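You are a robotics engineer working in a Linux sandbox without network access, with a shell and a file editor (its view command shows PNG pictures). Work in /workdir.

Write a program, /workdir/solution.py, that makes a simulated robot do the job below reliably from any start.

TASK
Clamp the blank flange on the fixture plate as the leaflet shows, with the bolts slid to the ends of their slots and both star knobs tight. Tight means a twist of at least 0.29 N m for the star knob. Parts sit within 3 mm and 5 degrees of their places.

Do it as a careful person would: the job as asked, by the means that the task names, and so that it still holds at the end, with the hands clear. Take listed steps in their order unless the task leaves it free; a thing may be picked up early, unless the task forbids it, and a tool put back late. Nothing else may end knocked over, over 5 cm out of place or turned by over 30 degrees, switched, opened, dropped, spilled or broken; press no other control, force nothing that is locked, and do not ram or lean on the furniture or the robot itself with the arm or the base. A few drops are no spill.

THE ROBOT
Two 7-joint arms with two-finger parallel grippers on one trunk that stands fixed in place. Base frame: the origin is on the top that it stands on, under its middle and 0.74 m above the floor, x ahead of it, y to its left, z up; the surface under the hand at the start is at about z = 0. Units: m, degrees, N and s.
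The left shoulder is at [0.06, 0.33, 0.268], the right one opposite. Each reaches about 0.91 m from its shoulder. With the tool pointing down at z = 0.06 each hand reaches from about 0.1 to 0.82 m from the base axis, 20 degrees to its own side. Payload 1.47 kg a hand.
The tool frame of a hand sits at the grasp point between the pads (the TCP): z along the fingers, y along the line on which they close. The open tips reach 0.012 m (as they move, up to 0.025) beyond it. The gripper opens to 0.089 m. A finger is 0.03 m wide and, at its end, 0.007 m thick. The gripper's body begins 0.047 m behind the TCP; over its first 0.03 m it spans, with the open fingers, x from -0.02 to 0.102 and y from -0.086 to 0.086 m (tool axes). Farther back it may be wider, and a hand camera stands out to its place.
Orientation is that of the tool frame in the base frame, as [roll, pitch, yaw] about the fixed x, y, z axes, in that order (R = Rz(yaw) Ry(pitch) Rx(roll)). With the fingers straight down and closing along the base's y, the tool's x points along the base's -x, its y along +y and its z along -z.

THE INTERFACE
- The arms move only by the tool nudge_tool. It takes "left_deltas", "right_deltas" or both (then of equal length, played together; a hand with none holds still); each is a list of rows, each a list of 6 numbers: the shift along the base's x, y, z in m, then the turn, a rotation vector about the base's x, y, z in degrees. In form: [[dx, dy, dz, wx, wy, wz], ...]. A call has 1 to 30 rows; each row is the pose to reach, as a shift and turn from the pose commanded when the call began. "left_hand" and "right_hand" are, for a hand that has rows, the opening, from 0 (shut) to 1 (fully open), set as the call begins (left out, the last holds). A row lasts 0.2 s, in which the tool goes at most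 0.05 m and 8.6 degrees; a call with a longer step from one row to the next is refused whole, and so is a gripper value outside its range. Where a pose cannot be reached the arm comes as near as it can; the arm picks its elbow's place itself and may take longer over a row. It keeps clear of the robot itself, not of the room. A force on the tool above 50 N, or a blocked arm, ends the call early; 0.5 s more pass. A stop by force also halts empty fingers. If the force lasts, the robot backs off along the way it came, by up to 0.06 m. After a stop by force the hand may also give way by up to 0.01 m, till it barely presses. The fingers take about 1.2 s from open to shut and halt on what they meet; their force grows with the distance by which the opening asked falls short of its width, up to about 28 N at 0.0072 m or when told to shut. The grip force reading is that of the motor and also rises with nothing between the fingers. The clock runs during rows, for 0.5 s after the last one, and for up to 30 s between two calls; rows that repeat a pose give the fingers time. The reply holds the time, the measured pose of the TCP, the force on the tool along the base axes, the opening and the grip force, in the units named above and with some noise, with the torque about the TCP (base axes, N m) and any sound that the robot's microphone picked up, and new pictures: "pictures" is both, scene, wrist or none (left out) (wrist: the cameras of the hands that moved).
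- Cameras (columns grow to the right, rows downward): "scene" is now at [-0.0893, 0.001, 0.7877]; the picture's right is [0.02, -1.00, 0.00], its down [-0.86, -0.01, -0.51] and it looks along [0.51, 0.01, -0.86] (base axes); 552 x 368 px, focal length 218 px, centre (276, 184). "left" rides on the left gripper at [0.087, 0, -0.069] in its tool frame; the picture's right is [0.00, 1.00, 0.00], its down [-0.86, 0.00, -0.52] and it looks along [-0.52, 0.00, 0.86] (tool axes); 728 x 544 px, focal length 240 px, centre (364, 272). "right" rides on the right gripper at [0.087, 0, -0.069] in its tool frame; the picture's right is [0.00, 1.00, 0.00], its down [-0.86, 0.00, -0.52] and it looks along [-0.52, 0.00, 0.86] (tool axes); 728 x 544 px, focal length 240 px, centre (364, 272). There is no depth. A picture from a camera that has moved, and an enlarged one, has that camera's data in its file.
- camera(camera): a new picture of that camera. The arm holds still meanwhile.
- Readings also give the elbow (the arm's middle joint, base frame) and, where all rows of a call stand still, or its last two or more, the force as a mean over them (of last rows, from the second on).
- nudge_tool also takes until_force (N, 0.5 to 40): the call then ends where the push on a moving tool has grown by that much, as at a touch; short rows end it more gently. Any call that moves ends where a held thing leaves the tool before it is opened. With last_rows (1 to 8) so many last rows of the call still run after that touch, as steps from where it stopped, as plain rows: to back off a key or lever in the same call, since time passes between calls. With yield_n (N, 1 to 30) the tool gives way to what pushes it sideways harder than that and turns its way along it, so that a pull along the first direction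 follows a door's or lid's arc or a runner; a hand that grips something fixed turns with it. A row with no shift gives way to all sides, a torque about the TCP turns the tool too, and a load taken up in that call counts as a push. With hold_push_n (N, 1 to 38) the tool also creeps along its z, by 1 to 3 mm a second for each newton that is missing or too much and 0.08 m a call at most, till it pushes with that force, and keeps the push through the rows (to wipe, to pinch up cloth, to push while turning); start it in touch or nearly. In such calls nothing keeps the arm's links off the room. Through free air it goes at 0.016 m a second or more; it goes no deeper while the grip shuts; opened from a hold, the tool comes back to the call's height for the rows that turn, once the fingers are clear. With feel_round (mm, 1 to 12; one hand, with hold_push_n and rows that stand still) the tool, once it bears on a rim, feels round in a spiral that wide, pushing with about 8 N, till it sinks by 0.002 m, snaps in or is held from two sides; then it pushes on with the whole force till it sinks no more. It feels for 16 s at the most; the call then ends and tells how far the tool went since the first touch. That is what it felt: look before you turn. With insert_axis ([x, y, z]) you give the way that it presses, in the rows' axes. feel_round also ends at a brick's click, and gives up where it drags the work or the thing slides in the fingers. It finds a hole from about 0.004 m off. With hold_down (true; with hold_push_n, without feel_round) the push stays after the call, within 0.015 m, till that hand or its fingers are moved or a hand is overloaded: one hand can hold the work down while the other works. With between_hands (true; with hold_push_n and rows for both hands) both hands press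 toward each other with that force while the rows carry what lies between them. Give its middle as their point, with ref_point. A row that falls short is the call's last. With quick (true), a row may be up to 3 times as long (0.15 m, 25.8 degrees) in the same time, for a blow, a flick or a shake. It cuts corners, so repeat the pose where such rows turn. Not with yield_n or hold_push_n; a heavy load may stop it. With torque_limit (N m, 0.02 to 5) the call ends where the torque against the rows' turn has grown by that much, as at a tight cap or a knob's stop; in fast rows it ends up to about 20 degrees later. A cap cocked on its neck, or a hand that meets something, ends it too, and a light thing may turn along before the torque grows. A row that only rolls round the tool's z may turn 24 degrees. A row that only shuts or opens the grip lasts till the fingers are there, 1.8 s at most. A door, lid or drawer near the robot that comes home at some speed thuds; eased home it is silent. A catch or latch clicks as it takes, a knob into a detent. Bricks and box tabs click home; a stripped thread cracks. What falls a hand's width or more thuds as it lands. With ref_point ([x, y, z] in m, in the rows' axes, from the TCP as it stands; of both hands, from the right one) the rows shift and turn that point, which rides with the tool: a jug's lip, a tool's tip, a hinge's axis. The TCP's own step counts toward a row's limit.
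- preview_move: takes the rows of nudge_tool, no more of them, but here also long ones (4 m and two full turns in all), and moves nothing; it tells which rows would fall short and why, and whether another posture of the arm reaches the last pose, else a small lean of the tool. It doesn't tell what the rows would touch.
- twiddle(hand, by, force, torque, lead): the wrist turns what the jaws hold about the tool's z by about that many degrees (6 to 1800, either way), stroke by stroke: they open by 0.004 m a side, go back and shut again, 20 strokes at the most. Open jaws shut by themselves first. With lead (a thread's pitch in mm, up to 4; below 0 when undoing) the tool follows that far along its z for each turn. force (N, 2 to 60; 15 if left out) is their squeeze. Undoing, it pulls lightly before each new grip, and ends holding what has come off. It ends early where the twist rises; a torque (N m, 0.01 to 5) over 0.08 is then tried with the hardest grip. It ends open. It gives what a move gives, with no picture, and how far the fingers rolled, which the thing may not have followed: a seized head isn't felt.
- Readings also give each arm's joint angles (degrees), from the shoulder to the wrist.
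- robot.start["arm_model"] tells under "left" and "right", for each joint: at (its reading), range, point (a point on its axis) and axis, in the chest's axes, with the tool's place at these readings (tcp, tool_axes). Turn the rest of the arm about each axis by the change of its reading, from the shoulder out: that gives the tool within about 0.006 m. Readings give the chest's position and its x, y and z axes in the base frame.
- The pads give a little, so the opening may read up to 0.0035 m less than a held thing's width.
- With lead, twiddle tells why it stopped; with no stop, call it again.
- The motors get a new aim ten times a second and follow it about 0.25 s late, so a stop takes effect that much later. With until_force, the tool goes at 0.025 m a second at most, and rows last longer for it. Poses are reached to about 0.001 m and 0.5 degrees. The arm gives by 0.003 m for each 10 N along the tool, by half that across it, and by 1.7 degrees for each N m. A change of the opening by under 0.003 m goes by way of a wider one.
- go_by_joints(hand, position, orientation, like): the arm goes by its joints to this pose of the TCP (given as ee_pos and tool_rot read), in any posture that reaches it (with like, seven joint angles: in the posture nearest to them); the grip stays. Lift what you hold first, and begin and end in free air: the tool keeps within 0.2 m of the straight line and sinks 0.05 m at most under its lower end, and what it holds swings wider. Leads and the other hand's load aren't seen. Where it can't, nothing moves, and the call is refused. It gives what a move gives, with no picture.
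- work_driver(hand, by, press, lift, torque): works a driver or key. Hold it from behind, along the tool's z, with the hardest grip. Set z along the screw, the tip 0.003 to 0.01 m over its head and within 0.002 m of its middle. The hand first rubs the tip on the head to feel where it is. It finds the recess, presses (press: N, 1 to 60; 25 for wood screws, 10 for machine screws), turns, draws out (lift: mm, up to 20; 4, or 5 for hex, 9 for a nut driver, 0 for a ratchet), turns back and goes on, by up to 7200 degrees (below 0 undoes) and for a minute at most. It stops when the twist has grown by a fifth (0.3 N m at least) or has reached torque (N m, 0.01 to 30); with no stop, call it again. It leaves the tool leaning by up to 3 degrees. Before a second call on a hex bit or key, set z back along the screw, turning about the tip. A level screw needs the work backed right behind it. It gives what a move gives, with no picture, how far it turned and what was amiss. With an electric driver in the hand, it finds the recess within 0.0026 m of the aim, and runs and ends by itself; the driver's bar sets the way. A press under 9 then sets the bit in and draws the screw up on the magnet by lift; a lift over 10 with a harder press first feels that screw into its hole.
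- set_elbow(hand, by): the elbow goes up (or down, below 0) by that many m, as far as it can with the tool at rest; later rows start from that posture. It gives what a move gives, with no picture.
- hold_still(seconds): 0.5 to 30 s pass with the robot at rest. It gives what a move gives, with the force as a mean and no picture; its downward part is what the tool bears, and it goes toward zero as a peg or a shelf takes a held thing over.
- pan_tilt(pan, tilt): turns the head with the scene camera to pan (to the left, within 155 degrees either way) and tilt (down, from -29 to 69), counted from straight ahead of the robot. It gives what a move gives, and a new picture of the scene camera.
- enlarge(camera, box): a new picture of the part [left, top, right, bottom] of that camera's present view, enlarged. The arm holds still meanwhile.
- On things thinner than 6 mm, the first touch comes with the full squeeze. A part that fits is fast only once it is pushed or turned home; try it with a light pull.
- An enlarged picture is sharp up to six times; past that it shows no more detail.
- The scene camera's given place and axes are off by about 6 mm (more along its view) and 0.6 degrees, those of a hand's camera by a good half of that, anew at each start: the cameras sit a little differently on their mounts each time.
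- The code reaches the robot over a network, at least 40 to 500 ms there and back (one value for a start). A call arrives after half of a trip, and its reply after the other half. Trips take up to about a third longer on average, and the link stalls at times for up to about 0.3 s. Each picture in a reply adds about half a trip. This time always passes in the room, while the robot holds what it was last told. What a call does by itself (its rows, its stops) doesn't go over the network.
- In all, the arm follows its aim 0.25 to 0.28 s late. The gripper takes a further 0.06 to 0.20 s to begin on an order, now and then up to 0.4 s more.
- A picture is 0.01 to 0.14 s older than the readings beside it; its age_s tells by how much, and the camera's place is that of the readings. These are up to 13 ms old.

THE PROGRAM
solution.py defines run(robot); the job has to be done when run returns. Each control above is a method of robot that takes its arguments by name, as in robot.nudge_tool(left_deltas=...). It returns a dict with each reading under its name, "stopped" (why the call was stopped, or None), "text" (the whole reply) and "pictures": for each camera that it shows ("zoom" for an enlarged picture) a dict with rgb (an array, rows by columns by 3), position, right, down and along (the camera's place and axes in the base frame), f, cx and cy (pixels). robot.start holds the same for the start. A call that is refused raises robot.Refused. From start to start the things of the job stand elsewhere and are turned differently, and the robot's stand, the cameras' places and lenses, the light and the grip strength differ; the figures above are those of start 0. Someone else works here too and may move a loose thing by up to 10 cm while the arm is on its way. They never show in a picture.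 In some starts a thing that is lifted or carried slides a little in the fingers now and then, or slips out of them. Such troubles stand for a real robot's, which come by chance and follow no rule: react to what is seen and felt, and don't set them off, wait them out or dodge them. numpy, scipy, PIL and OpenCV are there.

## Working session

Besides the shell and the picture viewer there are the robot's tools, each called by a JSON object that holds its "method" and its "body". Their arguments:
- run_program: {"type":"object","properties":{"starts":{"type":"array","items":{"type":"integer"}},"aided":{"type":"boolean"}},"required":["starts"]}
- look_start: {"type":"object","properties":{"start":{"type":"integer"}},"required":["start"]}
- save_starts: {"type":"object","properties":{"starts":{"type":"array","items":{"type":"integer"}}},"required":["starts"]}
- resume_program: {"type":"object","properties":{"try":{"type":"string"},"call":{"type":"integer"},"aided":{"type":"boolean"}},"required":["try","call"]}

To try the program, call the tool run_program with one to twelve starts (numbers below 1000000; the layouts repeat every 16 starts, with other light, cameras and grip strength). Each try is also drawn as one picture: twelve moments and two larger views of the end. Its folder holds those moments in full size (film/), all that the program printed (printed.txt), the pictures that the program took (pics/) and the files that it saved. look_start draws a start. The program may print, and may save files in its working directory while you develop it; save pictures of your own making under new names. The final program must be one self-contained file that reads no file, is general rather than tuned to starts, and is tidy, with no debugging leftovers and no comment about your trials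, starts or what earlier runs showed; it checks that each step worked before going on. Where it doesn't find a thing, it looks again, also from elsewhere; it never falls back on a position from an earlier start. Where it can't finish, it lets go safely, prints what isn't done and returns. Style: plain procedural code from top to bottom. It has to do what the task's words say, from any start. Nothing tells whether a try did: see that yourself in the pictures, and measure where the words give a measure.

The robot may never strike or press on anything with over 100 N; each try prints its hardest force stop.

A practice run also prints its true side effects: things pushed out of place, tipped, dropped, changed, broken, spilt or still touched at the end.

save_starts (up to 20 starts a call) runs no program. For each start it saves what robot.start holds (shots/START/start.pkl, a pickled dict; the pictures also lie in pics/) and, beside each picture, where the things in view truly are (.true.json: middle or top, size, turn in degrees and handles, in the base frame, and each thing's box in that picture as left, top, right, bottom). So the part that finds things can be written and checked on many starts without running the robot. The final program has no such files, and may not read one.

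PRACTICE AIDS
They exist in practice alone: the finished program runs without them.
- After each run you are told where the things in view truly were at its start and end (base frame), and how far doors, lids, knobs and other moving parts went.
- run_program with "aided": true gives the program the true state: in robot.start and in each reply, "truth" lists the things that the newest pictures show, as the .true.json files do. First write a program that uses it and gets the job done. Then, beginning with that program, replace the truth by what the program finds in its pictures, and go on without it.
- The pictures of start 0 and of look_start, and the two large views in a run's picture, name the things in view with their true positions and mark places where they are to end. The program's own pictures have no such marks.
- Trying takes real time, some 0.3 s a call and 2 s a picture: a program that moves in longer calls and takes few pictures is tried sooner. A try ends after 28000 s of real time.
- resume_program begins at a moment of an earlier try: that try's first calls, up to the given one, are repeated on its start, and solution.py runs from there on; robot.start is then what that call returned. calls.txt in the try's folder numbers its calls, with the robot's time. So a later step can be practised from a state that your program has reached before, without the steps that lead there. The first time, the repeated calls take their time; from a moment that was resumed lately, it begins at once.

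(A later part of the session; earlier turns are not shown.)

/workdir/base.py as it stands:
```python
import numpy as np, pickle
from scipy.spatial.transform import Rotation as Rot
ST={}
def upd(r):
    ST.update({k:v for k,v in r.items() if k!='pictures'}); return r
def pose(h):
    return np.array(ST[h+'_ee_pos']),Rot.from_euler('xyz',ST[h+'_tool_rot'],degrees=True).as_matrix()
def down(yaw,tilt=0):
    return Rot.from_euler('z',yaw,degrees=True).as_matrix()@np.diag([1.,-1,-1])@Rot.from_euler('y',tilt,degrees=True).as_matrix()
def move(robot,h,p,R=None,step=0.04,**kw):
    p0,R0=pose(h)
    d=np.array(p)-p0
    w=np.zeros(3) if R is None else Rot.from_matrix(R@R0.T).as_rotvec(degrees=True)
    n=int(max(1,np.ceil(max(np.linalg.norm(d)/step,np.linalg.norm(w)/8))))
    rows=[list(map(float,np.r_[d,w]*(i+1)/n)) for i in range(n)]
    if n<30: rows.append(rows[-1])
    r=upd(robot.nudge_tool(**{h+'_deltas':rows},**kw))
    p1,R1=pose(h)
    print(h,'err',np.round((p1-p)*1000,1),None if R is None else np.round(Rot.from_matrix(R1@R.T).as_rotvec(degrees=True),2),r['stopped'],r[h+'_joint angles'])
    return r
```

```bash
cd /workdir; head -40 runs/004_start0/printed.txt; ls runs/004_start0/pics | grep png | tr '\n' ' '; cat > mont.py <<'E'
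import sys
from PIL import Image, ImageDraw
def mont(files,out,cols=3,w=552):
    ims=[Image.open(f).convert('RGB') for f in files]
    h=int(w*ims[0].size[1]/ims[0].size[0])
    m=Image.new('RGB',(cols*w,h*((len(ims)+cols-1)//cols)))
    for k,(i,f) in enumerate(zip(ims,files)):
        i=i.resize((w,h),Image.LANCZOS); ImageDraw.Draw(i).text((3,3),f.split('/')[-1],fill=(255,255,0))
        m.paste(i,((k%cols)*w,(k//cols)*h))
    m.save(out)
if __name__=='__main__':
    mont(sys.argv[4:],sys.argv[1],int(sys.argv[2]),int(sys.argv[3]))
E
python3 mont.py pics/m.png 2 728 runs/004_start0/pics/00[1-8]_[rz]*.png
```

```text
left err [0.  1.9 1.2] [-0.09  0.05 -0.  ] None [75.1, -76.4, -43.4, 123.0, -48.8, 117.6, -175.5]
right err [-0.7 -2.  -0.4] [-0.01 -0.22  0.1 ] None [98.4, -13.5, -44.1, 123.4, -10.4, 66.6, -90.9]
right err [-1.7  2.4  0.4] [0.06 0.31 0.  ] None [99.2, 4.8, -45.2, 122.9, 4.5, 54.0, -98.6]
right err [ 0.1 -0.3 -0.9] [ 0.12 -0.19  0.1 ] None [99.2, 4.4, -45.3, 123.5, 3.8, 53.3, -98.3]
right err [ 1.6 -1.3  0.3] [ 0.2  0.1 -0.3] None [97.1, 0.2, -44.3, 126.8, 0.4, 53.0, -37.2]
right err [-0.2  1.2  0.5] [-0.2  0.1  0.3] None [97.3, 0.6, -44.1, 126.3, 0.4, 53.5, -37.4]
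right err [0.4 0.1 0.1] [-0.2 -0.1 -0.2] None [96.3, 1.1, -36.9, 126.0, 0.5, 53.3, 59.3]
right err [ 0.2 -1.   0.1] [ 0.3 -0.1 -0.1] None [96.2, 0.5, -37.0, 126.6, 0.4, 52.7, 59.1]
right err [ 0.6  0.7 -0.2] [0.3 0.  0.2] None [100.5, 12.8, -45.8, 115.7, 11.3, 55.6, 138.8]
right err [ 0.4 -0.2  0.7] [-0.1  0.  -0.1] None [100.6, 12.8, -45.9, 115.5, 11.0, 56.1, 139.3]
right err [-1.1 -0.4  0. ] [-0.2 -0.1  0.1] None [94.2, 9.4, -34.9, 130.6, 7.7, 42.2, 53.8]
right err [1.1 1.1 0.5] [-0.2 -0.1 -0. ] None [94.0, 9.7, -34.9, 130.1, 8.0, 42.3, 53.5]
right err [-1.7 -1.8 -2.1] [ 0.3 -0.1  0.1] None [90.7, -7.4, -36.3, 149.7, -7.2, 36.1, 60.3]
right err [0.5 0.  0.2] [-0.2  0.2 -0.3] None [90.7, -6.9, -36.3, 148.6, -6.6, 37.4, 60.1]
right err [1.  0.7 0.6] [-0.3  0.3 -0. ] None [87.6, 1.5, -39.6, 140.8, 1.7, 38.5, -43.3]
right err [0.3 0.6 0.5] [ 0.2 -0.1 -0.1] None [87.7, 0.9, -39.6, 141.6, 1.0, 37.5, -42.6]
2.00 times; it has an f, cx and cy of its own
right err [ 0.1 -0.2 -2.9] [ 0.2 -0.2  0.1] None [79.0, -22.4, -37.4, 145.4, -16.7, 53.7, -36.3]
right err [-0.2  0.3  2.3] None None [68.1, -31.5, -45.5, 147.3, -25.8, 58.5, -48.9]
right err [0.6 0.6 1.9] [-0.1  0.2  0.2] None [73.1, -21.1, -54.9, 152.6, -25.7, 43.1, -50.8]
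right err [-0.3 -0.6 -1.6] [-0.1  0.1  0.2] None [73.0, -20.8, -55.3, 153.0, -25.7, 42.3, -50.9]
right err [-0.6  0.1  0.8] [-0.2  0.1 -0.3] None [56.2, -15.9, -37.5, 153.5, -15.1, 40.4, 31.7]
right err [-0.6 -0.1 -0.3] [-0.2  0.1 -0.2] None [56.2, -15.7, -37.6, 153.6, -15.1, 40.1, 31.6]
right err [1.1 0.9 1.4] None None [55.4, -26.0, -34.0, 147.7, -17.4, 55.5, 34.1]
right err [ 0.   2.1 -3.4] None None [44.0, -37.6, -40.1, 153.4, -27.1, 59.9, 24.5]
right err [ 0.2 -3.3 -2.4] [-0.1 -0.1 -0.3] None [47.8, -22.0, -51.7, 160.7, -29.4, 37.0, 22.8]
right err [-0.8 -1.   1. ] [0.1 0.2 0.1] None [47.9, -22.8, -51.2, 160.4, -29.0, 38.3, 22.5]
right err [-1.8  1.2  3.1] None None [44.0, -38.6, -39.7, 152.8, -26.7, 61.7, 24.4]
right err [ 0.9 -0.1  0.6] None None [61.4, 0.7, -61.3, 126.4, 0.9, 53.5, -0.4]
right err [ 0.9 -2.5 -1.5] [0.1 0.1 0.1] None [51.7, 20.5, -51.4, 131.5, 26.2, 38.5, -19.0]
right err [0.8 1.2 0.5] [0.1 0.1 0.1] None [52.4, 20.1, -51.6, 131.6, 25.7, 38.6, -18.3]
right err [0.2 1.6 3.1] None None [63.0, -0.3, -62.4, 126.6, -0.3, 53.5, 0.7]
right err [ 2.6 -2.4 -3. ] None None [44.8, -71.4, -20.5, 172.0, -20.0, 78.7, 42.2]
right err [-1.   3.6  0. ] [ 0.2   0.25 -0.1 ] None [62.6, -78.1, -61.1, 180.9, -61.0, 77.5, 83.5]
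right err [-1.3  1.  -0.7] [-0.23 -0.34 -0.  ] None [63.1, -81.2, -62.5, 181.2, -63.0, 80.7, 84.2]
right err [-2.2 -1.5  1. ] None None [73.0, -87.1, -38.4, 169.1, -39.0, 95.7, 86.3]
left err [-1.2 -4.1  0.4] None None [91.7, -84.3, -61.9, 146.2, -63.0, 100.4, -148.2]
left err [-1.6 -1.9 41.5] [-0.07 -0.12 27.5 ] None [101.1, -115.8, -65.1, 149.5, -82.7, 124.5, -175.5]
left err [-1.4 -2.8 41.3] [ 0.12 -0.07 27.1 ] None [101.4, -115.5, -65.1, 149.5, -82.6, 124.4, -175.5]
left err [-1.8 -3.3 41.3] [ 4.00e-02 -1.60e-01  1.17e+02] None [101.4, -115.5, -65.1, 149.5, -82.6, 124.4, -175.5]
000_left.png 000_right.png 000_scene.png 006_right.png 007_zoom.png 011_right.png 012_zoom.png 016_right.png 017_zoom.png 020_right.png 021_zoom.png 025_right.png 026_zoom.png 029_right.png 030_zoom.png 034_right.png 035_zoom.png 041_right.png 042_zoom.png 046_right.png 047_zoom.png 053_right.png 054_zoom.png 060_right.png 061_zoom.png 067_right.png 068_zoom.png 074_left.png 075_zoom.png 078_left.png 079_zoom.png 085_left.png 086_zoom.png 092_left.png 093_zoom.png 
```

View /workdir/pics/m.png

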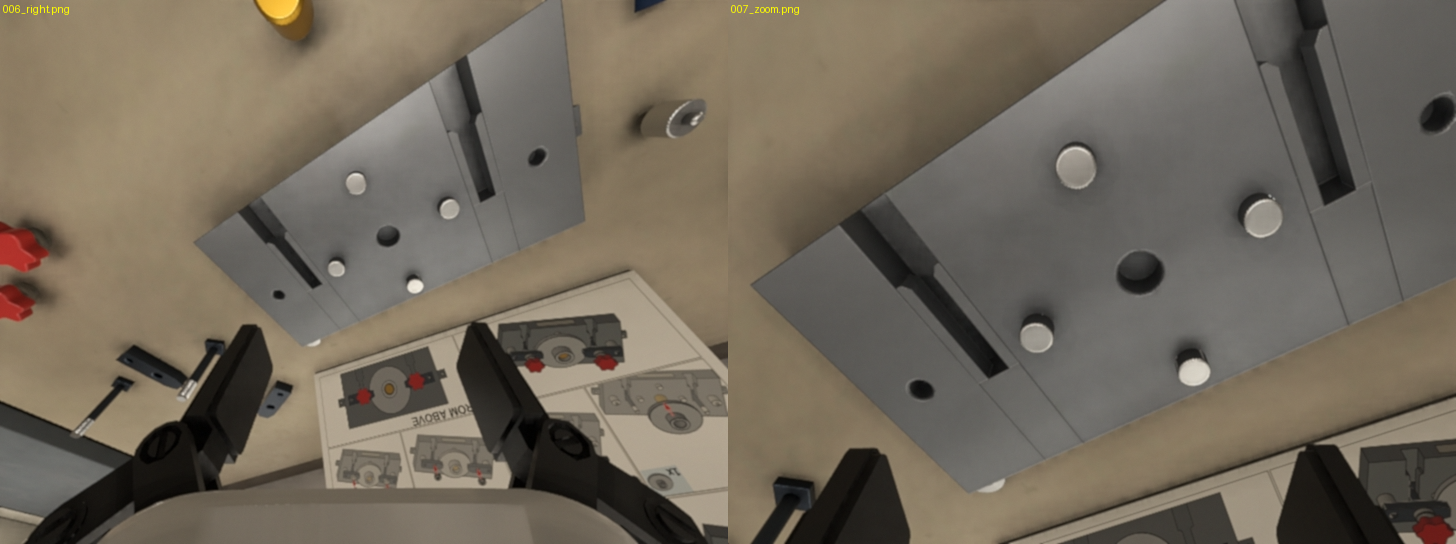

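```bash
cd /workdir; P=runs/004_start0/pics; python3 mont.py pics/m.png 2 728 $P/016_right.png $P/025_right.png $P/030_zoom.png $P/035_zoom.png;  python3 mont.py pics/m2.png 3 600 $P/042_zoom.png $P/047_zoom.png $P/054_zoom.png $P/061_zoom.png $P/068_zoom.png $P/075_zoom.png $P/085_left.png $P/092_left.png $P/093_zoom.png
```

```text
(no output)
```

View /workdir/pics/m.png

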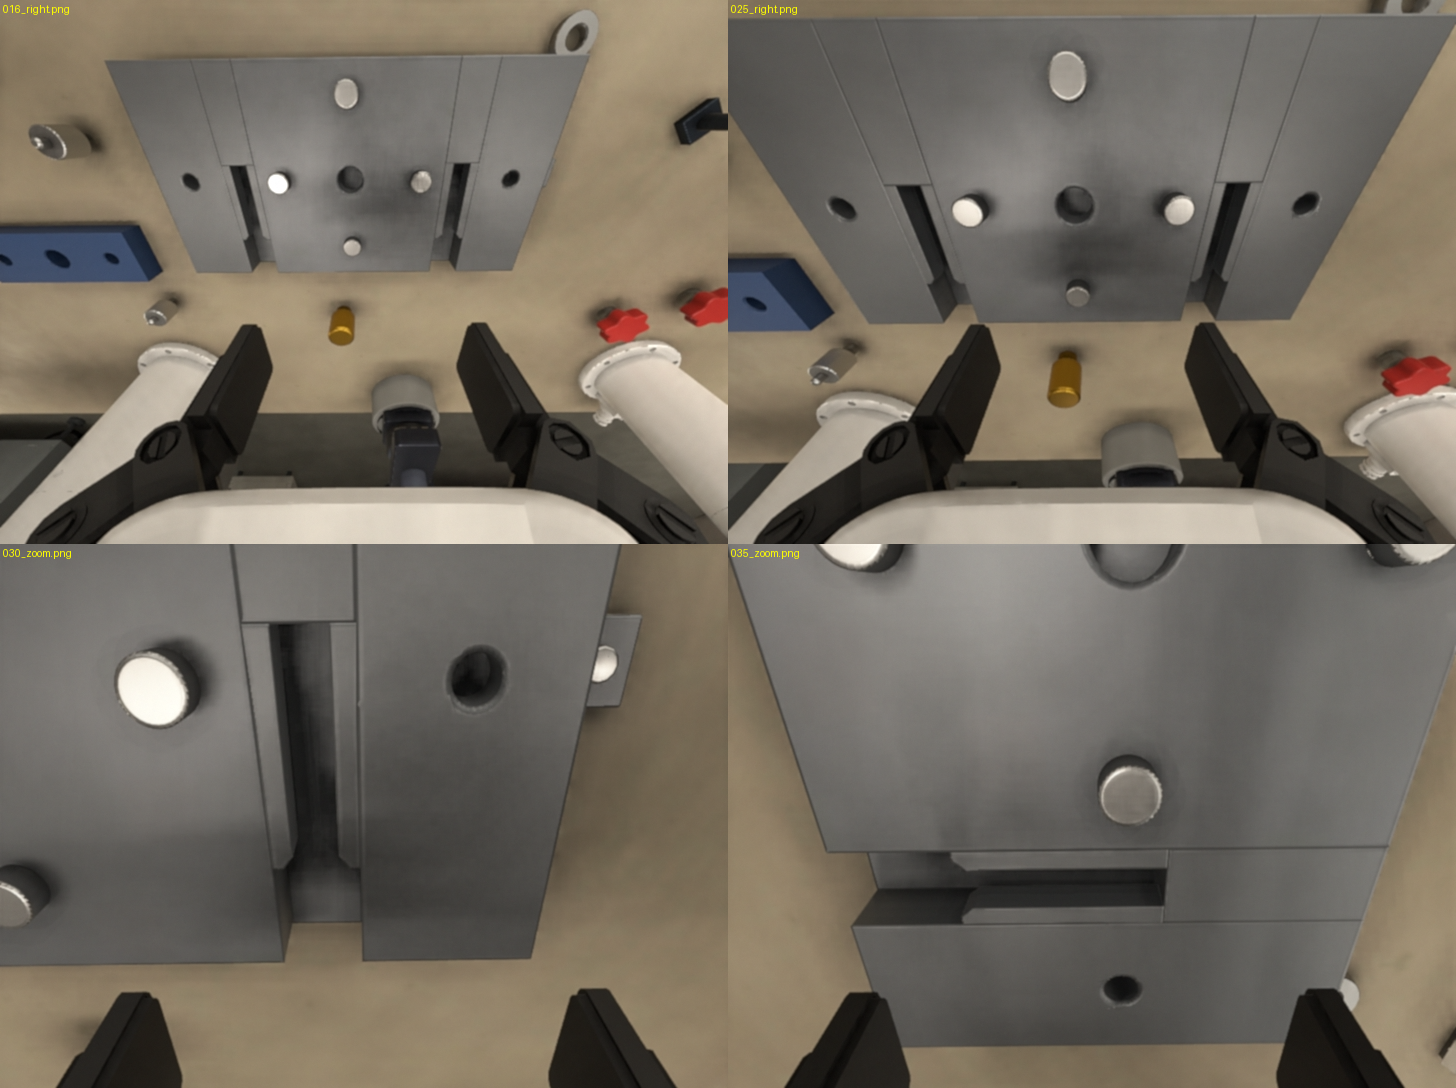

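View /workdir/pics/m2.png

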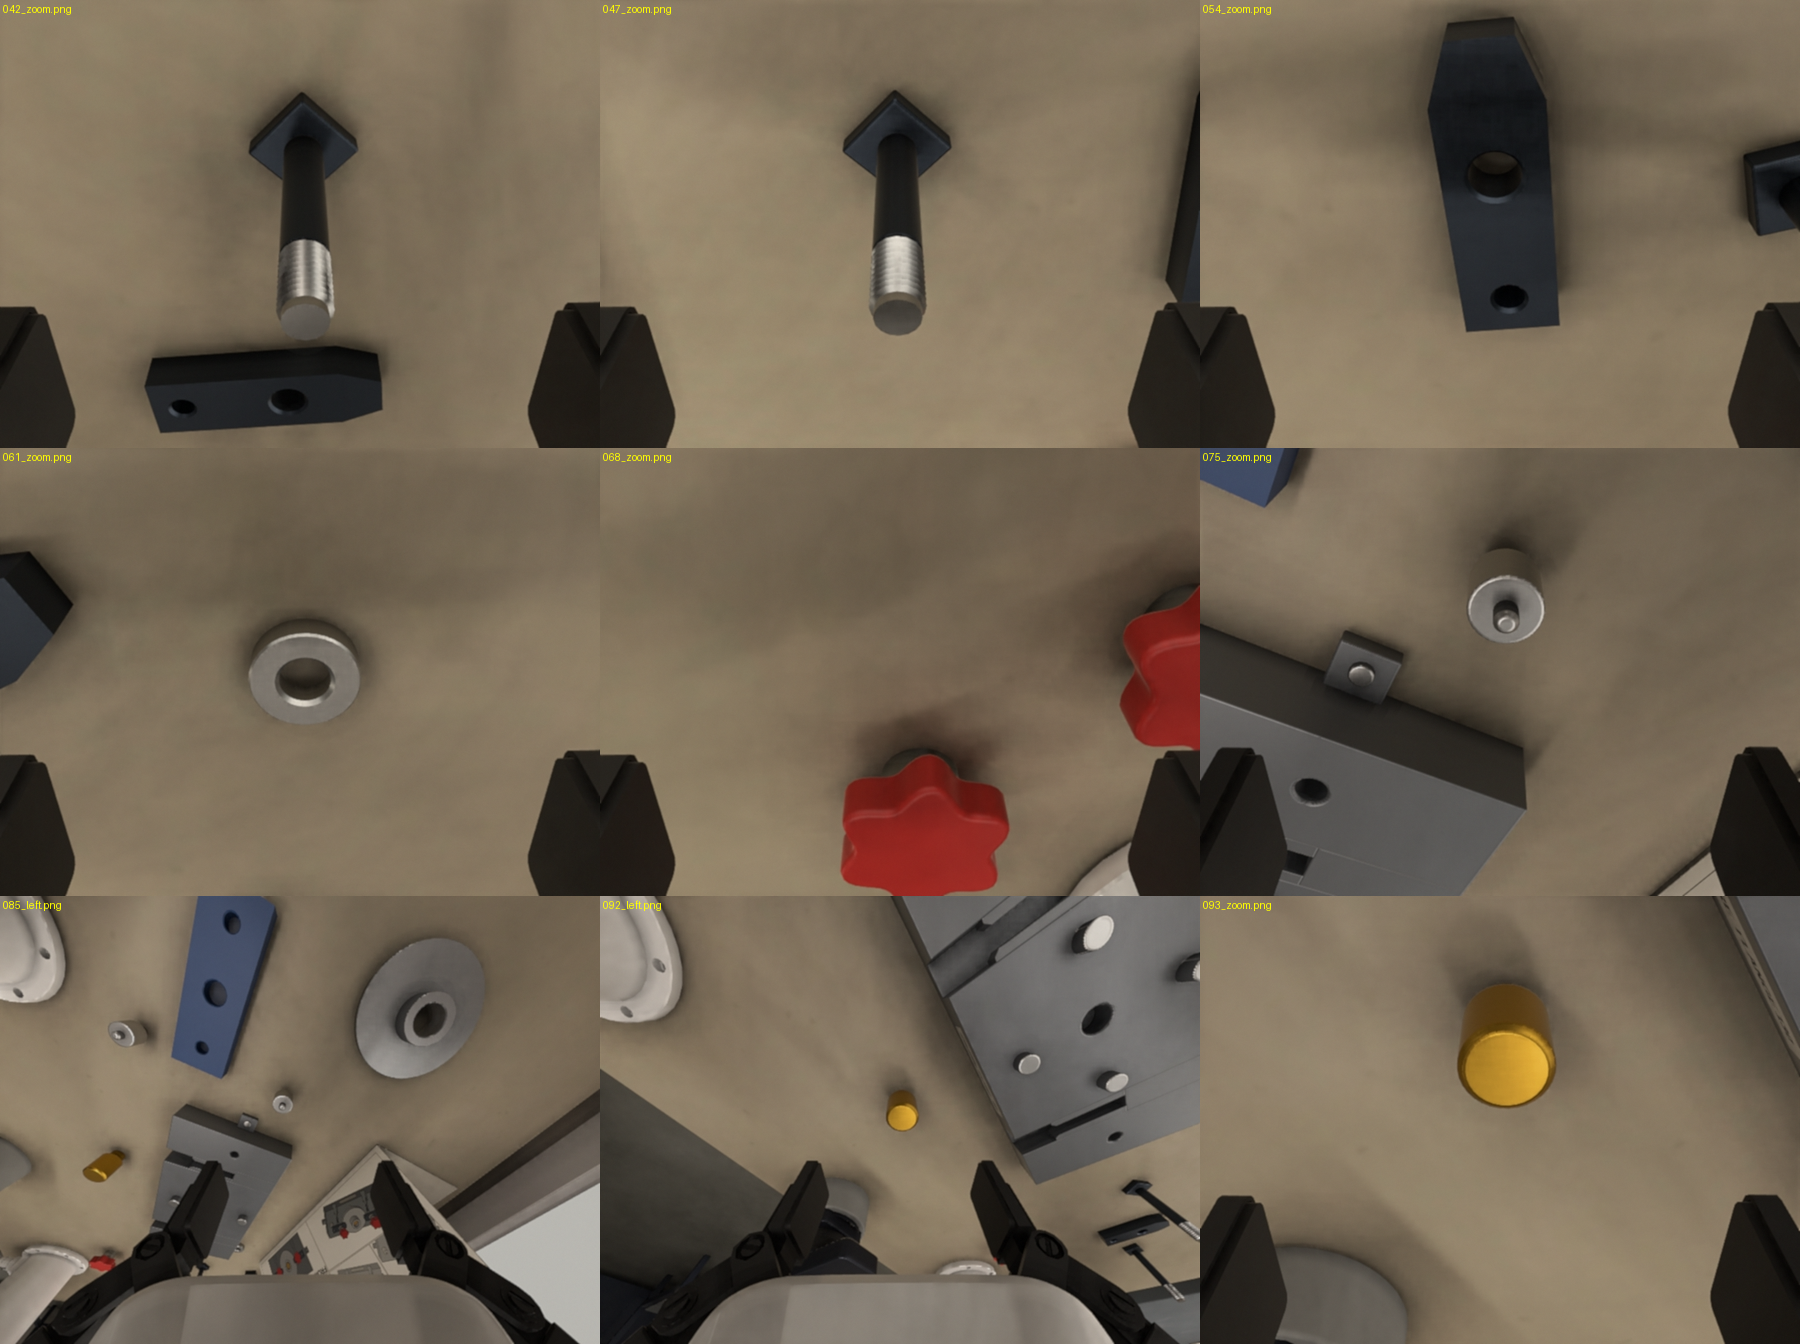

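```bash
cd /workdir; cat base.py - > solution.py <<'E'
def run(robot):
    upd(robot.start)
    h='right'
    def show(tag,r):
        print(tag,r['time'],np.round(np.array(r[h+'_ee_pos'])*1000,1),r[h+'_tool_rot'],r[h+'_contact_force'],r[h+'_gripper_width'],r[h+'_gripper_force'],r['stopped'],r[h+'_joint angles'])
    show('s',ST)
    def rows(d,n,**kw):
        return upd(robot.nudge_tool(right_deltas=[[float(v)*(i+1)/n for v in d] for i in range(n)],**kw))
    show('m',rows([-0.2,0.2,-0.2,0,0,-90],12))
    for i in range(4): show('h',upd(robot.hold_still(seconds=0.5)))
    for i in range(3): show('z',rows([0,0,0,0,0,0],1))
    for i in range(5): show('x+.5',rows([0.0005,0,0,0,0,0],1))
    for i in range(5): show('x-.5',rows([-0.0005,0,0,0,0,0],1))
    for i in range(5): show('y+.5',rows([0,0.0005,0,0,0,0],1))
    for i in range(5): show('y-.5',rows([0,-0.0005,0,0,0,0],1))
    show('down',rows([0,0,-0.08,0,0,0],4))
    for i in range(2): show('h',upd(robot.hold_still(seconds=0.5)))
    for o in (1,0.8,0.6,0.5,0.4,0.3,0.2,0.1,0):
        show('grip',rows([0,0,0,0,0,0],1,right_hand=o))
        r=rows([0,0,-0.04,0,0,0],20,until_force=3); show('touch %.1f'%o,r)
        if o==1: print(r['text'])
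        show('h',upd(robot.hold_still(seconds=0.5)))
        show('up',rows([0,0,0.015,0,0,0],2))
    print(robot.preview_move(right_deltas=[[0,0,0.1,0,0,0],[0,0,0.1,0,0,170],[0,0,0.1,0,0,300]]))
    print(robot.preview_move(right_deltas=[[0,0,0.1,0,0,0],[0.3,0.6,0.1,0,0,0]]))
    print(robot.preview_move(right_deltas=[[0,0,0.1,0,0,0],[0.1,0.1,0.1,0,0,0]]))
    print(robot.preview_move(right_deltas=[[0,0,0.1,0,0,0],[-0.1,-0.1,0.0,0,0,0]]))
    print(robot.set_elbow(hand=h,by=0.05)['text'])
    print(robot.camera(camera=h))
E
```

```text
(no output)
```

{"method": "run_program", "body": {"starts": [0]}}

```text
start 0: the program ran to its end; ended at 85 s after 73 calls; force stops 0; side effects: none; picture: runs/005_start0/film.png
truly, at the start (base frame, m): centring plug middle [0.177, 0.086, 0.023], turned 138.0 degrees; blank flange middle [0.459, 0.442, 0.016], turned 14.0 degrees; heel post middle [0.369, 0.296, 0.02], turned -12.0 degrees; slot bolt middle [0.362, -0.402, 0.039], turned -164.0 degrees; clamp strap middle [0.513, -0.228, 0.007], turned 117.0 degrees; thick washer middle [0.429, -0.09, 0.004], turned -49.0 degrees; heel post middle [0.194, 0.296, 0.02], turned -94.0 degrees; slot bolt middle [0.377, -0.215, 0.039], turned 136.0 degrees; clamp strap middle [0.363, -0.321, 0.007], turned -175.0 degrees; thick washer middle [0.509, -0.327, 0.004], turned 34.0 degrees; star knob middle [0.17, -0.248, 0.015], turned 35.0 degrees; star knob middle [0.198, -0.332, 0.015], turned -132.0 degrees; leaflet middle [0.607, 0.069, 0.133], turned -95.0 degrees; pin holder middle [0.265, 0.37, 0.011], turned -90.0 degrees
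truly, at the end (base frame, m): centring plug middle [0.177, 0.086, 0.023], turned 138.0 degrees; blank flange middle [0.459, 0.442, 0.016], turned 14.0 degrees; heel post middle [0.369, 0.296, 0.02], turned -12.0 degrees; slot bolt middle [0.362, -0.402, 0.039], turned -164.0 degrees; clamp strap middle [0.513, -0.228, 0.007], turned 117.0 degrees; thick washer middle [0.429, -0.09, 0.004], turned -49.0 degrees; heel post middle [0.194, 0.296, 0.02], turned -94.0 degrees; slot bolt middle [0.377, -0.215, 0.039], turned 136.0 degrees; clamp strap middle [0.363, -0.321, 0.007], turned -175.0 degrees; thick washer middle [0.509, -0.327, 0.004], turned 34.0 degrees; star knob middle [0.17, -0.248, 0.015], turned 35.0 degrees; star knob middle [0.198, -0.332, 0.015], turned -132.0 degrees; leaflet middle [0.607, 0.069, 0.133], turned -95.0 degrees; pin holder middle [0.265, 0.37, 0.011], turned -90.0 degrees
row 2 (row 2: joint 2, 4 at its end (1 is at the shoulder); short by 0.03 m and 0.0 degrees; another posture of the arm reaches the last pose)', 'right hand would fall short': 'row 2 (row 2: joint 2, 4 at its end (1 is at the shoulder); short by 0.03 m and 0.0 degrees; another posture of the arm reaches the last pose)', 'pictures': {}}
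time: 84.5
left_ee_pos: [0.3772, 0.1053, 0.3301]
left_tool_rot: [-180.0, 0.0, 180.0]
left_contact_force: [0.3, 0.2, -0.3]
left_moment: [0.03, 0.0, 0.02]
left_gripper_width: 0.0889
left_gripper_force: 0.0
left_joint angles: [44.1, -17.7, -7.4, 118.1, -2.3, 79.5, -142.5]
left_elbow: [0.0321, 0.3593, 0.5651]
right_ee_pos: [0.2018, -0.0885, 0.0399]
right_tool_rot: [-179.9, -0.2, 89.8]
right_contact_force: [0.8, -0.4, 0.0]
right_moment: [0.0, 0.02, 0.03]
right_gripper_width: 0.0
right_gripper_force: 22.5
right_joint angles: [72.6, -12.4, -15.1, 167.3, -7.2, 24.7, -25.4]
right_elbow: [0.067, -0.3464, 0.5637]
right hand out of reach, approached as far as the arm can: row 1
chest position: [-0.0001, 0.0001, 0.268]
chest axes: [[1.0, 0.0, 0.0], [0.0, 1.0, 0.0], [0.0, 0.0, 1.0]]
head pan, tilt: [0.8, 59.0]
{'stopped': None, 'text': 'taken', 'taken': '', 'pictures': {'right': {'position': array([ 0.2024, -0.0024,  0.1092]), 'right': array([ 1.    , -0.004 , -0.0025]), 'down': array([-0.0021, -0.8577,  0.5141]), 'along': array([-0.0043, -0.5141, -0.8577]), 'f': 240.1, 'cx': 364.0, 'cy': 272.0, 'age_s': 0.038, 'rgb': array([[[140, 125,  99],
        [139, 124,  98],
        [138, 125,  98],
        ...,
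        [139, 137, 132],
        [140, 139, 133],
        [142, 141, 134]],

       [[140, 125,  99],
        [138, 124,  97],
        [138, 125,  98],
        ...,
        [139, 137, 132],
        [139, 137, 132],
        [140, 137, 133]],

       [[139, 123,  97],
        [139, 124,  98],
        [138, 125,  98],
        ...,
        [140, 138, 133],
        [140, 138, 133],
        [140, 138, 134]],

       ...,

       [[ 42,  40,  37],
        [ 48,  44,  40],
        [ 64,  59,  51],
        ...,
        [ 56,  48,  39],
        [ 57,  49,  40],
        [ 56,  48,  40]],

       [[ 45,  41,  38],
        [ 53,  48,  43],
        [ 69,  63,  55],
        ...,
        [ 55,  47,  38],
        [ 55,  46,  38],
        [ 55,  46,  38]],

       [[ 46,  42,  38],
        [ 56,  51,  45],
        [ 71,  65,  57],
        ...,
        [ 55,  48,  40],
        [ 55,  47,  39],
        [ 54,  46,  38]]], shape=(544, 728, 3), dtype=uint8)}}}
```

```bash
cd /workdir; cut -c1-1500 runs/005_start0/printed.txt | grep -v '^ *\[' | grep -v '^$'
```

```text
s 0.0 [ 401.7 -286.9  324.3] [-180.0, 0.0, -180.0] [0.1, 0.1, 0.2] 0.089 0.1 None [82.6, -50.9, -48.5, 123.3, -35.7, 94.8, -136.3]
m 3.2 [206.2 -86.  124.5] [-179.8, 0.0, 90.2] [-0.7, 0.6, -0.1] 0.089 0.1 None [72.9, -29.3, -14.9, 161.7, -9.7, 47.2, -23.7]
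h 4.3 [206.5 -86.  124.8] [-179.8, -0.1, 90.3] [0.0, -1.1, -0.9] 0.089 0.0 None [72.9, -29.4, -15.0, 161.8, -9.7, 47.2, -23.9]
h 5.4 [206.5 -86.  124.8] [-179.8, -0.1, 90.3] [0.0, 0.9, 0.8] 0.089 0.0 None [72.9, -29.3, -15.0, 161.8, -9.7, 47.2, -23.9]
h 6.5 [206.5 -86.  124.8] [-179.8, -0.1, 90.3] [0.2, -0.7, -0.2] 0.089 0.2 None [72.9, -29.3, -15.0, 161.8, -9.7, 47.2, -23.9]
h 7.6 [206.5 -86.  124.8] [-179.8, -0.1, 90.3] [0.0, 0.0, -0.8] 0.089 0.1 None [72.9, -29.3, -15.0, 161.8, -9.7, 47.2, -23.9]
z 8.4 [206.5 -86.  124.8] [-179.8, -0.1, 90.3] [0.4, -0.1, 0.2] 0.089 0.0 None [72.9, -29.3, -15.0, 161.8, -9.7, 47.2, -23.9]
z 9.2 [206.5 -86.  124.8] [-179.8, -0.1, 90.3] [-0.3, 0.7, -0.2] 0.089 0.0 None [72.9, -29.3, -15.0, 161.8, -9.7, 47.2, -23.9]
z 10.1 [206.5 -86.  124.8] [-179.8, -0.1, 90.3] [-0.1, 0.2, 0.4] 0.089 0.0 None [72.9, -29.3, -15.0, 161.8, -9.7, 47.2, -23.9]
x+.5 10.9 [205.3 -86.3 124.8] [-179.8, -0.1, 90.3] [-0.4, 0.0, -0.1] 0.089 0.1 None [73.0, -29.5, -14.9, 161.9, -9.6, 47.2, -23.7]
x+.5 11.7 [204.1 -86.  125.6] [-179.8, -0.1, 90.3] [0.5, -0.3, -0.4] 0.089 0.1 None [73.0, -29.8, -14.7, 161.9, -9.6, 47.5, -23.6]
x+.5 12.6 [204.2 -87.4 124.5] [-179.8, -0.1, 90.3] [0.2, 0.9, 0.7] 0.089 0.0 None [72.9, -29.8, -14.8, 162.1, -9.7, 47.3, -23.7]
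x+.5 13.4 [204.1 -87.3 124.6] [-179.8, -0.1, 90.3] [0.0, 0.2, -1.1] 0.089 0.2 None [72.9, -29.8, -14.8, 162.1, -9.7, 47.3, -23.7]
x+.5 14.2 [205.4 -87.2 124.6] [-179.8, -0.1, 90.3] [0.0, 0.4, -0.6] 0.089 0.0 None [72.8, -29.7, -14.9, 162.0, -9.7, 47.3, -23.8]
x-.5 15.1 [205.3 -87.2 124.6] [-179.8, -0.1, 90.3] [-0.4, -0.4, -0.4] 0.089 0.1 None [72.8, -29.7, -14.9, 162.0, -9.7, 47.3, -23.8]
x-.5 15.9 [204.2 -87.1 124.6] [-179.8, -0.1, 90.3] [0.1, -0.2, 0.0] 0.089 0.0 None [72.9, -29.8, -14.7, 162.1, -9.7, 47.3, -23.7]
x-.5 16.7 [204.2 -87.1 124.6] [-179.8, -0.1, 90.3] [0.3, 0.1, -0.3] 0.089 0.1 None [72.9, -29.8, -14.7, 162.1, -9.7, 47.3, -23.7]
x-.5 17.5 [203.2 -87.4 124.4] [-179.8, -0.1, 90.3] [-0.1, 0.3, 0.1] 0.089 0.1 None [72.9, -29.9, -14.6, 162.2, -9.6, 47.3, -23.5]
x-.5 18.3 [202.1 -87.4 124.5] [-179.8, -0.1, 90.3] [-0.4, 0.3, 0.0] 0.089 0.1 None [73.0, -30.0, -14.5, 162.3, -9.6, 47.4, -23.4]
y+.5 19.1 [202.1 -87.4 124.6] [-179.8, -0.1, 90.3] [0.4, 0.4, -0.1] 0.089 0.2 None [73.0, -30.0, -14.5, 162.3, -9.6, 47.4, -23.4]
y+.5 20.0 [201.3 -86.3 124.5] [-179.8, -0.1, 90.3] [0.2, -0.3, 0.3] 0.089 0.0 None [73.1, -29.9, -14.3, 162.2, -9.4, 47.3, -23.2]
y+.5 20.8 [201.2 -85.2 124.6] [-179.8, -0.1, 90.3] [0.4, -0.2, -0.1] 0.089 0.1 None [73.2, -29.7, -14.3, 162.1, -9.3, 47.2, -23.2]
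y+.5 21.6 [202.5 -85.3 123.1] [-179.8, -0.1, 90.3] [-0.3, 0.4, -0.2] 0.089 0.1 None [73.1, -29.4, -14.5, 162.1, -9.4, 46.9, -23.3]
y+.5 22.4 [201.1 -84.2 124.5] [-179.8, -0.1, 90.3] [-0.3, -0.1, 0.3] 0.089 0.0 None [73.3, -29.5, -14.3, 161.9, -9.3, 47.2, -23.1]
y-.5 23.3 [201.2 -84.2 124.4] [-179.8, -0.1, 90.3] [0.9, 0.1, 0.6] 0.089 0.0 None [73.3, -29.4, -14.3, 161.9, -9.3, 47.1, -23.2]
y-.5 24.1 [201.3 -85.3 124.4] [-179.8, -0.1, 90.3] [0.4, 0.0, -0.4] 0.089 0.0 None [73.2, -29.7, -14.3, 162.1, -9.3, 47.2, -23.2]
y-.5 25.0 [201.2 -86.6 124.3] [-179.8, -0.1, 90.3] [-0.1, -0.6, 0.2] 0.089 0.1 None [73.1, -29.9, -14.3, 162.3, -9.4, 47.3, -23.3]
y-.5 25.8 [201.2 -86.5 124.3] [-179.8, -0.1, 90.3] [-0.4, -0.4, 0.4] 0.089 0.0 None [73.1, -29.9, -14.3, 162.2, -9.4, 47.3, -23.3]
y-.5 26.6 [201.2 -87.5 124.1] [-179.8, -0.1, 90.3] [0.0, -0.6, -0.6] 0.089 0.1 None [74.4, -30.3, -15.9, 162.4, -10.6, 47.5, -22.5]
down 28.1 [202.7 -87.6  42.6] [-179.8, 0.0, 90.3] [0.4, 0.3, -0.5] 0.089 0.1 None [75.4, -12.8, -18.3, 166.7, -8.8, 25.8, -24.8]
h 29.2 [203.  -87.6  42.6] [-179.8, -0.1, 90.3] [-0.4, -0.6, 0.0] 0.089 0.1 None [75.4, -12.9, -18.3, 166.8, -8.8, 25.7, -24.8]
h 30.4 [203.  -87.6  42.6] [-179.8, -0.1, 90.3] [0.0, -0.6, 0.1] 0.089 0.0 None [75.4, -12.8, -18.3, 166.8, -8.8, 25.7, -24.8]
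grip 31.2 [203.  -87.6  42.6] [-179.8, -0.1, 90.3] [0.1, 0.5, 0.0] 0.089 0.0 None [75.4, -12.8, -18.3, 166.8, -8.8, 25.7, -24.8]
touch 1.0 32.7 [201.4 -86.7  38.4] [-179.9, -0.1, 90.2] [-0.7, -0.5, -0.4] 0.089 0.0 stopped in row 5 (right hand): the force on the tool changed by as much as was asked; the commanded pose now lies on the row's line, as far along as the tool got [75.6, -11.8, -18.1, 166.9, -8.5, 24.5, -24.6]
time: 32.7
left_ee_pos: [0.3772, 0.1052, 0.3301]
left_tool_rot: [-180.0, 0.0, 180.0]
left_contact_force: [0.5, 0.2, -0.4]
left_moment: [0.01, 0.0, 0.0]
left_gripper_width: 0.0889
left_gripper_force: 0.0
left_joint angles: [44.1, -17.7, -7.4, 118.1, -2.3, 79.5, -142.5]
left_elbow: [0.0321, 0.3593, 0.5651]
right_ee_pos: [0.2014, -0.0867, 0.0384]
right_tool_rot: [-179.9, -0.1, 90.2]
right_contact_force: [-0.7, -0.5, -0.4]
right_moment: [-0.01, -0.07, -0.03]
right_gripper_width: 0.089
right_gripper_force: 0.0
right_joint angles: [75.6, -11.8, -18.1, 166.9, -8.5, 24.5, -24.6]
right_elbow: [0.0723, -0.3451, 0.5636]
right joints allow a turn about the tool's z of: [210.0, -190.0]
chest position: [-0.0001, 0.0001, 0.268]
chest axes: [[1.0, 0.0, 0.0], [0.0, 1.0, 0.0], [0.0, 0.0, 1.0]]
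head pan, tilt: [0.8, 59.0]
stopped in row 5 (right hand): the force on the tool changed by as much as was asked; the commanded pose now lies on the row's line, as far along as the tool got
h 33.9 [201.5 -86.6  38.4] [-179.9, -0.1, 90.3] [-0.9, -0.3, -0.1] 0.089 0.1 None [75.7, -11.7, -18.2, 166.9, -8.4, 24.5, -24.7]
up 34.9 [201.3 -87.3  53.8] [-179.8, -0.1, 90.3] [0.3, -0.1, -0.7] 0.089 0.1 None [74.7, -15.9, -17.4, 166.7, -9.4, 28.9, -24.1]
grip 36.1 [201.3 -87.2  53.7] [-179.8, -0.1, 89.8] [0.3, -0.1, -0.5] 0.0706 0.1 None [74.7, -15.9, -17.4, 166.6, -9.3, 28.9, -23.6]
touch 0.8 40.5 [202.5 -87.3  18.5] [-179.9, -0.1, 89.8] [1.0, 0.1, -0.3] 0.0709 0.1 stopped in row 19 (right hand): the force on the tool changed by as much as was asked; the commanded pose now lies on the row's line, as far along as the tool got [76.3, -6.2, -18.3, 167.1, -5.7, 18.8, -26.4]
h 41.6 [202.5 -87.3  18.5] [-179.9, -0.1, 89.8] [0.0, -0.2, 0.7] 0.0709 1.0 None [76.3, -6.2, -18.3, 167.2, -5.7, 18.8, -26.4]
up 42.6 [203.4 -87.4  35.6] [-179.9, -0.1, 89.7] [0.4, 1.0, 0.4] 0.0707 0.0 None [74.9, -10.9, -17.7, 167.0, -7.8, 23.7, -25.1]
grip 43.9 [203.4 -87.3  35.5] [-179.8, -0.1, 89.8] [0.3, -0.7, -1.0] 0.0525 0.0 None [74.9, -10.9, -17.7, 166.9, -7.8, 23.7, -25.1]
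touch 0.6 46.0 [202.3 -87.5  22.5] [-179.9, -0.1, 89.7] [-0.6, -0.3, 0.9] 0.0525 0.0 stopped in row 8 (right hand): the force on the tool changed by as much as was asked; the commanded pose now lies on the row's line, as far along as the tool got [75.6, -7.3, -17.9, 167.1, -6.2, 19.9, -26.0]
h 47.1 [202.3 -87.5  22.5] [-179.9, -0.1, 89.8] [0.5, -1.1, 1.7] 0.0525 0.0 None [75.6, -7.3, -17.9, 167.2, -6.2, 19.9, -26.1]
up 48.2 [201.5 -86.6  36.8] [-179.9, -0.1, 89.7] [-0.3, 1.4, -0.6] 0.0525 0.0 None [74.7, -11.3, -17.0, 167.0, -7.7, 24.0, -24.7]
grip 49.5 [201.4 -86.6  37.9] [-179.8, -0.1, 89.8] [0.8, -0.2, 0.9] 0.0437 0.0 None [74.7, -11.6, -17.0, 167.0, -7.7, 24.3, -24.7]
touch 0.5 51.9 [201.8 -87.5  24. ] [-179.9, -0.1, 89.7] [-0.1, -0.5, 0.8] 0.0437 0.0 stopped in row 9 (right hand): the force on the tool changed by as much as was asked; the commanded pose now lies on the row's line, as far along as the tool got [75.2, -7.7, -17.4, 167.2, -6.3, 20.3, -25.9]
h 53.0 [201.8 -87.5  24. ] [-179.9, -0.1, 89.7] [-0.2, -0.4, -0.4] 0.0437 0.1 None [75.2, -7.7, -17.4, 167.2, -6.2, 20.3, -25.9]
up 54.0 [201.2 -87.2  37.9] [-179.9, -0.2, 89.7] [-0.2, -0.6, -1.2] 0.0437 0.1 None [74.3, -11.7, -16.7, 167.2, -7.7, 24.2, -24.8]
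grip 55.2 [201.  -87.1  37.6] [-179.9, -0.1, 89.7] [0.0, -0.2, -0.1] 0.0358 0.0 None [74.3, -11.7, -16.7, 167.2, -7.7, 24.2, -24.8]
touch 0.4 57.7 [201.4 -87.   24.6] [-179.9, -0.1, 89.7] [0.5, -0.5, 0.0] 0.0358 0.0 stopped in row 9 (right hand): the force on the tool changed by as much as was asked; the commanded pose now lies on the row's line, as far along as the tool got [74.9, -8.0, -17.0, 167.2, -6.2, 20.5, -25.8]
h 58.8 [201.4 -87.   24.6] [-179.9, -0.1, 89.8] [0.2, 0.2, 0.6] 0.0358 0.5 None [74.9, -8.0, -17.0, 167.2, -6.2, 20.5, -25.9]
up 59.8 [201.6 -87.5  39.2] [-179.9, -0.2, 89.7] [0.2, 0.8, -0.6] 0.0358 0.1 None [73.9, -12.1, -16.3, 167.2, -7.7, 24.6, -24.9]
grip 61.0 [201.6 -87.5  39.1] [-179.9, -0.2, 89.7] [0.7, 0.0, 0.5] 0.0269 0.0 None [73.9, -12.1, -16.3, 167.1, -7.7, 24.6, -24.9]
touch 0.3 63.5 [201.3 -86.9  25.3] [-179.9, -0.1, 89.8] [0.1, -0.4, 0.1] 0.0269 0.0 stopped in row 9 (right hand): the force on the tool changed by as much as was asked; the commanded pose now lies on the row's line, as far along as the tool got [74.6, -8.1, -16.6, 167.2, -6.1, 20.6, -25.9]
h 64.6 [201.3 -86.9  25.3] [-179.9, -0.1, 89.7] [0.0, -0.1, -0.5] 0.0269 0.1 None [74.6, -8.1, -16.6, 167.2, -6.1, 20.6, -25.9]
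up 65.6 [201.3 -87.1  39.5] [-179.9, -0.2, 89.7] [0.2, 0.2, 0.4] 0.0269 0.0 None [73.6, -12.1, -16.0, 167.1, -7.5, 24.6, -24.9]
grip 66.9 [201.3 -87.   39.5] [-179.9, -0.2, 90.2] [0.5, -0.4, -0.1] 0.0179 0.0 None [73.7, -12.0, -16.0, 167.1, -7.5, 24.6, -25.4]
touch 0.2 69.4 [202.2 -87.7  25.2] [-179.9, -0.1, 90.2] [-0.4, 0.3, 0.1] 0.0179 0.1 stopped in row 10 (right hand): the force on the tool changed by as much as was asked; the commanded pose now lies on the row's line, as far along as the tool got [74.2, -8.2, -16.5, 167.3, -6.1, 20.6, -26.6]
h 70.5 [202.2 -87.7  25.3] [-179.9, -0.2, 90.2] [0.2, 0.0, 0.3] 0.0179 0.0 None [74.2, -8.2, -16.5, 167.3, -6.1, 20.6, -26.6]
up 71.5 [202.2 -88.1  39.7] [-179.9, -0.2, 90.2] [0.3, -0.3, -0.5] 0.0179 0.0 None [73.2, -12.3, -15.8, 167.2, -7.5, 24.6, -25.6]
grip 72.7 [202.1 -88.1  39.5] [-179.9, -0.2, 90.2] [0.1, -0.1, -0.5] 0.0079 0.0 None [73.3, -12.2, -15.8, 167.2, -7.5, 24.6, -25.6]
touch 0.1 75.2 [202.1 -88.   25.2] [-179.9, -0.2, 90.2] [-0.5, -0.8, 0.4] 0.0079 0.1 stopped in row 9 (right hand): the force on the tool changed by as much as was asked; the commanded pose now lies on the row's line, as far along as the tool got [74.0, -8.2, -16.2, 167.3, -6.0, 20.5, -26.7]
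h 76.3 [202.1 -88.   25.2] [-179.9, -0.2, 90.2] [-0.3, 0.3, 0.6] 0.0079 0.0 None [74.0, -8.2, -16.2, 167.3, -6.0, 20.5, -26.7]
up 77.3 [201.9 -87.5  39.4] [-179.9, -0.2, 90.2] [0.6, 0.0, -0.3] 0.0079 0.1 None [73.0, -12.1, -15.5, 167.2, -7.3, 24.6, -25.7]
grip 78.4 [201.8 -87.2  39.4] [-179.9, -0.2, 89.8] [-0.7, -1.0, 0.7] 0.0 22.7 None [73.0, -12.1, -15.4, 167.1, -7.2, 24.6, -25.2]
touch 0.0 80.9 [202.  -87.1  24.3] [-179.9, -0.2, 89.8] [-0.3, -0.3, 0.8] 0.0 22.4 stopped in row 10 (right hand): the force on the tool changed by as much as was asked; the commanded pose now lies on the row's line, as far along as the tool got [73.7, -7.9, -15.7, 167.3, -5.6, 20.3, -26.3]
h 82.0 [202.  -87.1  24.3] [-179.9, -0.2, 89.8] [0.6, 1.2, 0.3] 0.0 22.5 None [73.7, -7.9, -15.7, 167.3, -5.6, 20.3, -26.3]
up 83.2 [201.7 -88.6  39.9] [-179.9, -0.2, 89.8] [0.6, -0.2, -0.5] 0.0 22.8 None [72.5, -12.4, -15.0, 167.4, -7.3, 24.6, -25.3]
{'stopped': None, 'text': 'right hand would fall short: row 3 (row 3: joint 2, 7 at its end (1 is at the shoulder); short by 0.002 m and 90.0 degrees; another posture of the arm reaches the last pose)', 'right hand would fall short': 'row 3 (row 3: joint 2, 7 at its end (1 is at the shoulder); short by 0.002 m and 90.0 degrees; another posture of the arm reaches the last pose)', 'pictures': {}}
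{'stopped': None, 'text': 'right hand would fall short: row 2 (row 2: the arm would meet the other arm; short by 0.509 m and 0.0 degrees; no clear posture reaches the last pose from here)', 'right hand would fall short': 'row 2 (row 2: the arm would meet the other arm; short by 0.509 m and 0.0 degrees; no clear posture reaches the last pose from here)', 'pictures': {}}
{'stopped': None, 'text': 'every row is in reach', 'every row is in reach': '', 'pictures': {}}
{'stopped': None, 'text': 'right hand would fall short: row 2 (row 2: joint 2, 4 at its end (1 is at the shoulder); short by 0.03 m and 0.0 degrees; another posture of the arm reaches the last pose)', 'right hand would fall short': 'row 2 (row 2: joint 2, 4 at its end (1 is at the shoulder); short by 0.03 m and 0.0 degrees; another posture of the arm reaches the last pose)', 'pictures': {}}
time: 84.5
left_ee_pos: [0.3772, 0.1053, 0.3301]
left_tool_rot: [-180.0, 0.0, 180.0]
left_contact_force: [0.3, 0.2, -0.3]
left_moment: [0.03, 0.0, 0.02]
left_gripper_width: 0.0889
left_gripper_force: 0.0
left_joint angles: [44.1, -17.7, -7.4, 118.1, -2.3, 79.5, -142.5]
left_elbow: [0.0321, 0.3593, 0.5651]
right_ee_pos: [0.2018, -0.0885, 0.0399]
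right_tool_rot: [-179.9, -0.2, 89.8]
right_contact_force: [0.8, -0.4, 0.0]
right_moment: [0.0, 0.02, 0.03]
right_gripper_width: 0.0
right_gripper_force: 22.5
right_joint angles: [72.6, -12.4, -15.1, 167.3, -7.2, 24.7, -25.4]
right_elbow: [0.067, -0.3464, 0.5637]
right hand out of reach, approached as far as the arm can: row 1
chest position: [-0.0001, 0.0001, 0.268]
chest axes: [[1.0, 0.0, 0.0], [0.0, 1.0, 0.0], [0.0, 0.0, 1.0]]
head pan, tilt: [0.8, 59.0]
{'stopped': None, 'text': 'taken', 'taken': '', 'pictures': {'right': {'position': array([ 0.2024, -0.0024,  0.1092]), 'right': array([ 1.    , -0.004 , -0.0025]), 'down': array([-0.0021, -0.8577,  0.5141]), 'along': array([-0.0043, -0.5141, -0.8577]), 'f': 240.1, 'cx': 364.0, 'cy': 272.0, 'age_s': 0.038, 'rgb': array([[[140, 125,  99],
        ...,
        ...,
        ...,
       ...,
        ...,
        ...,
        ...,
```

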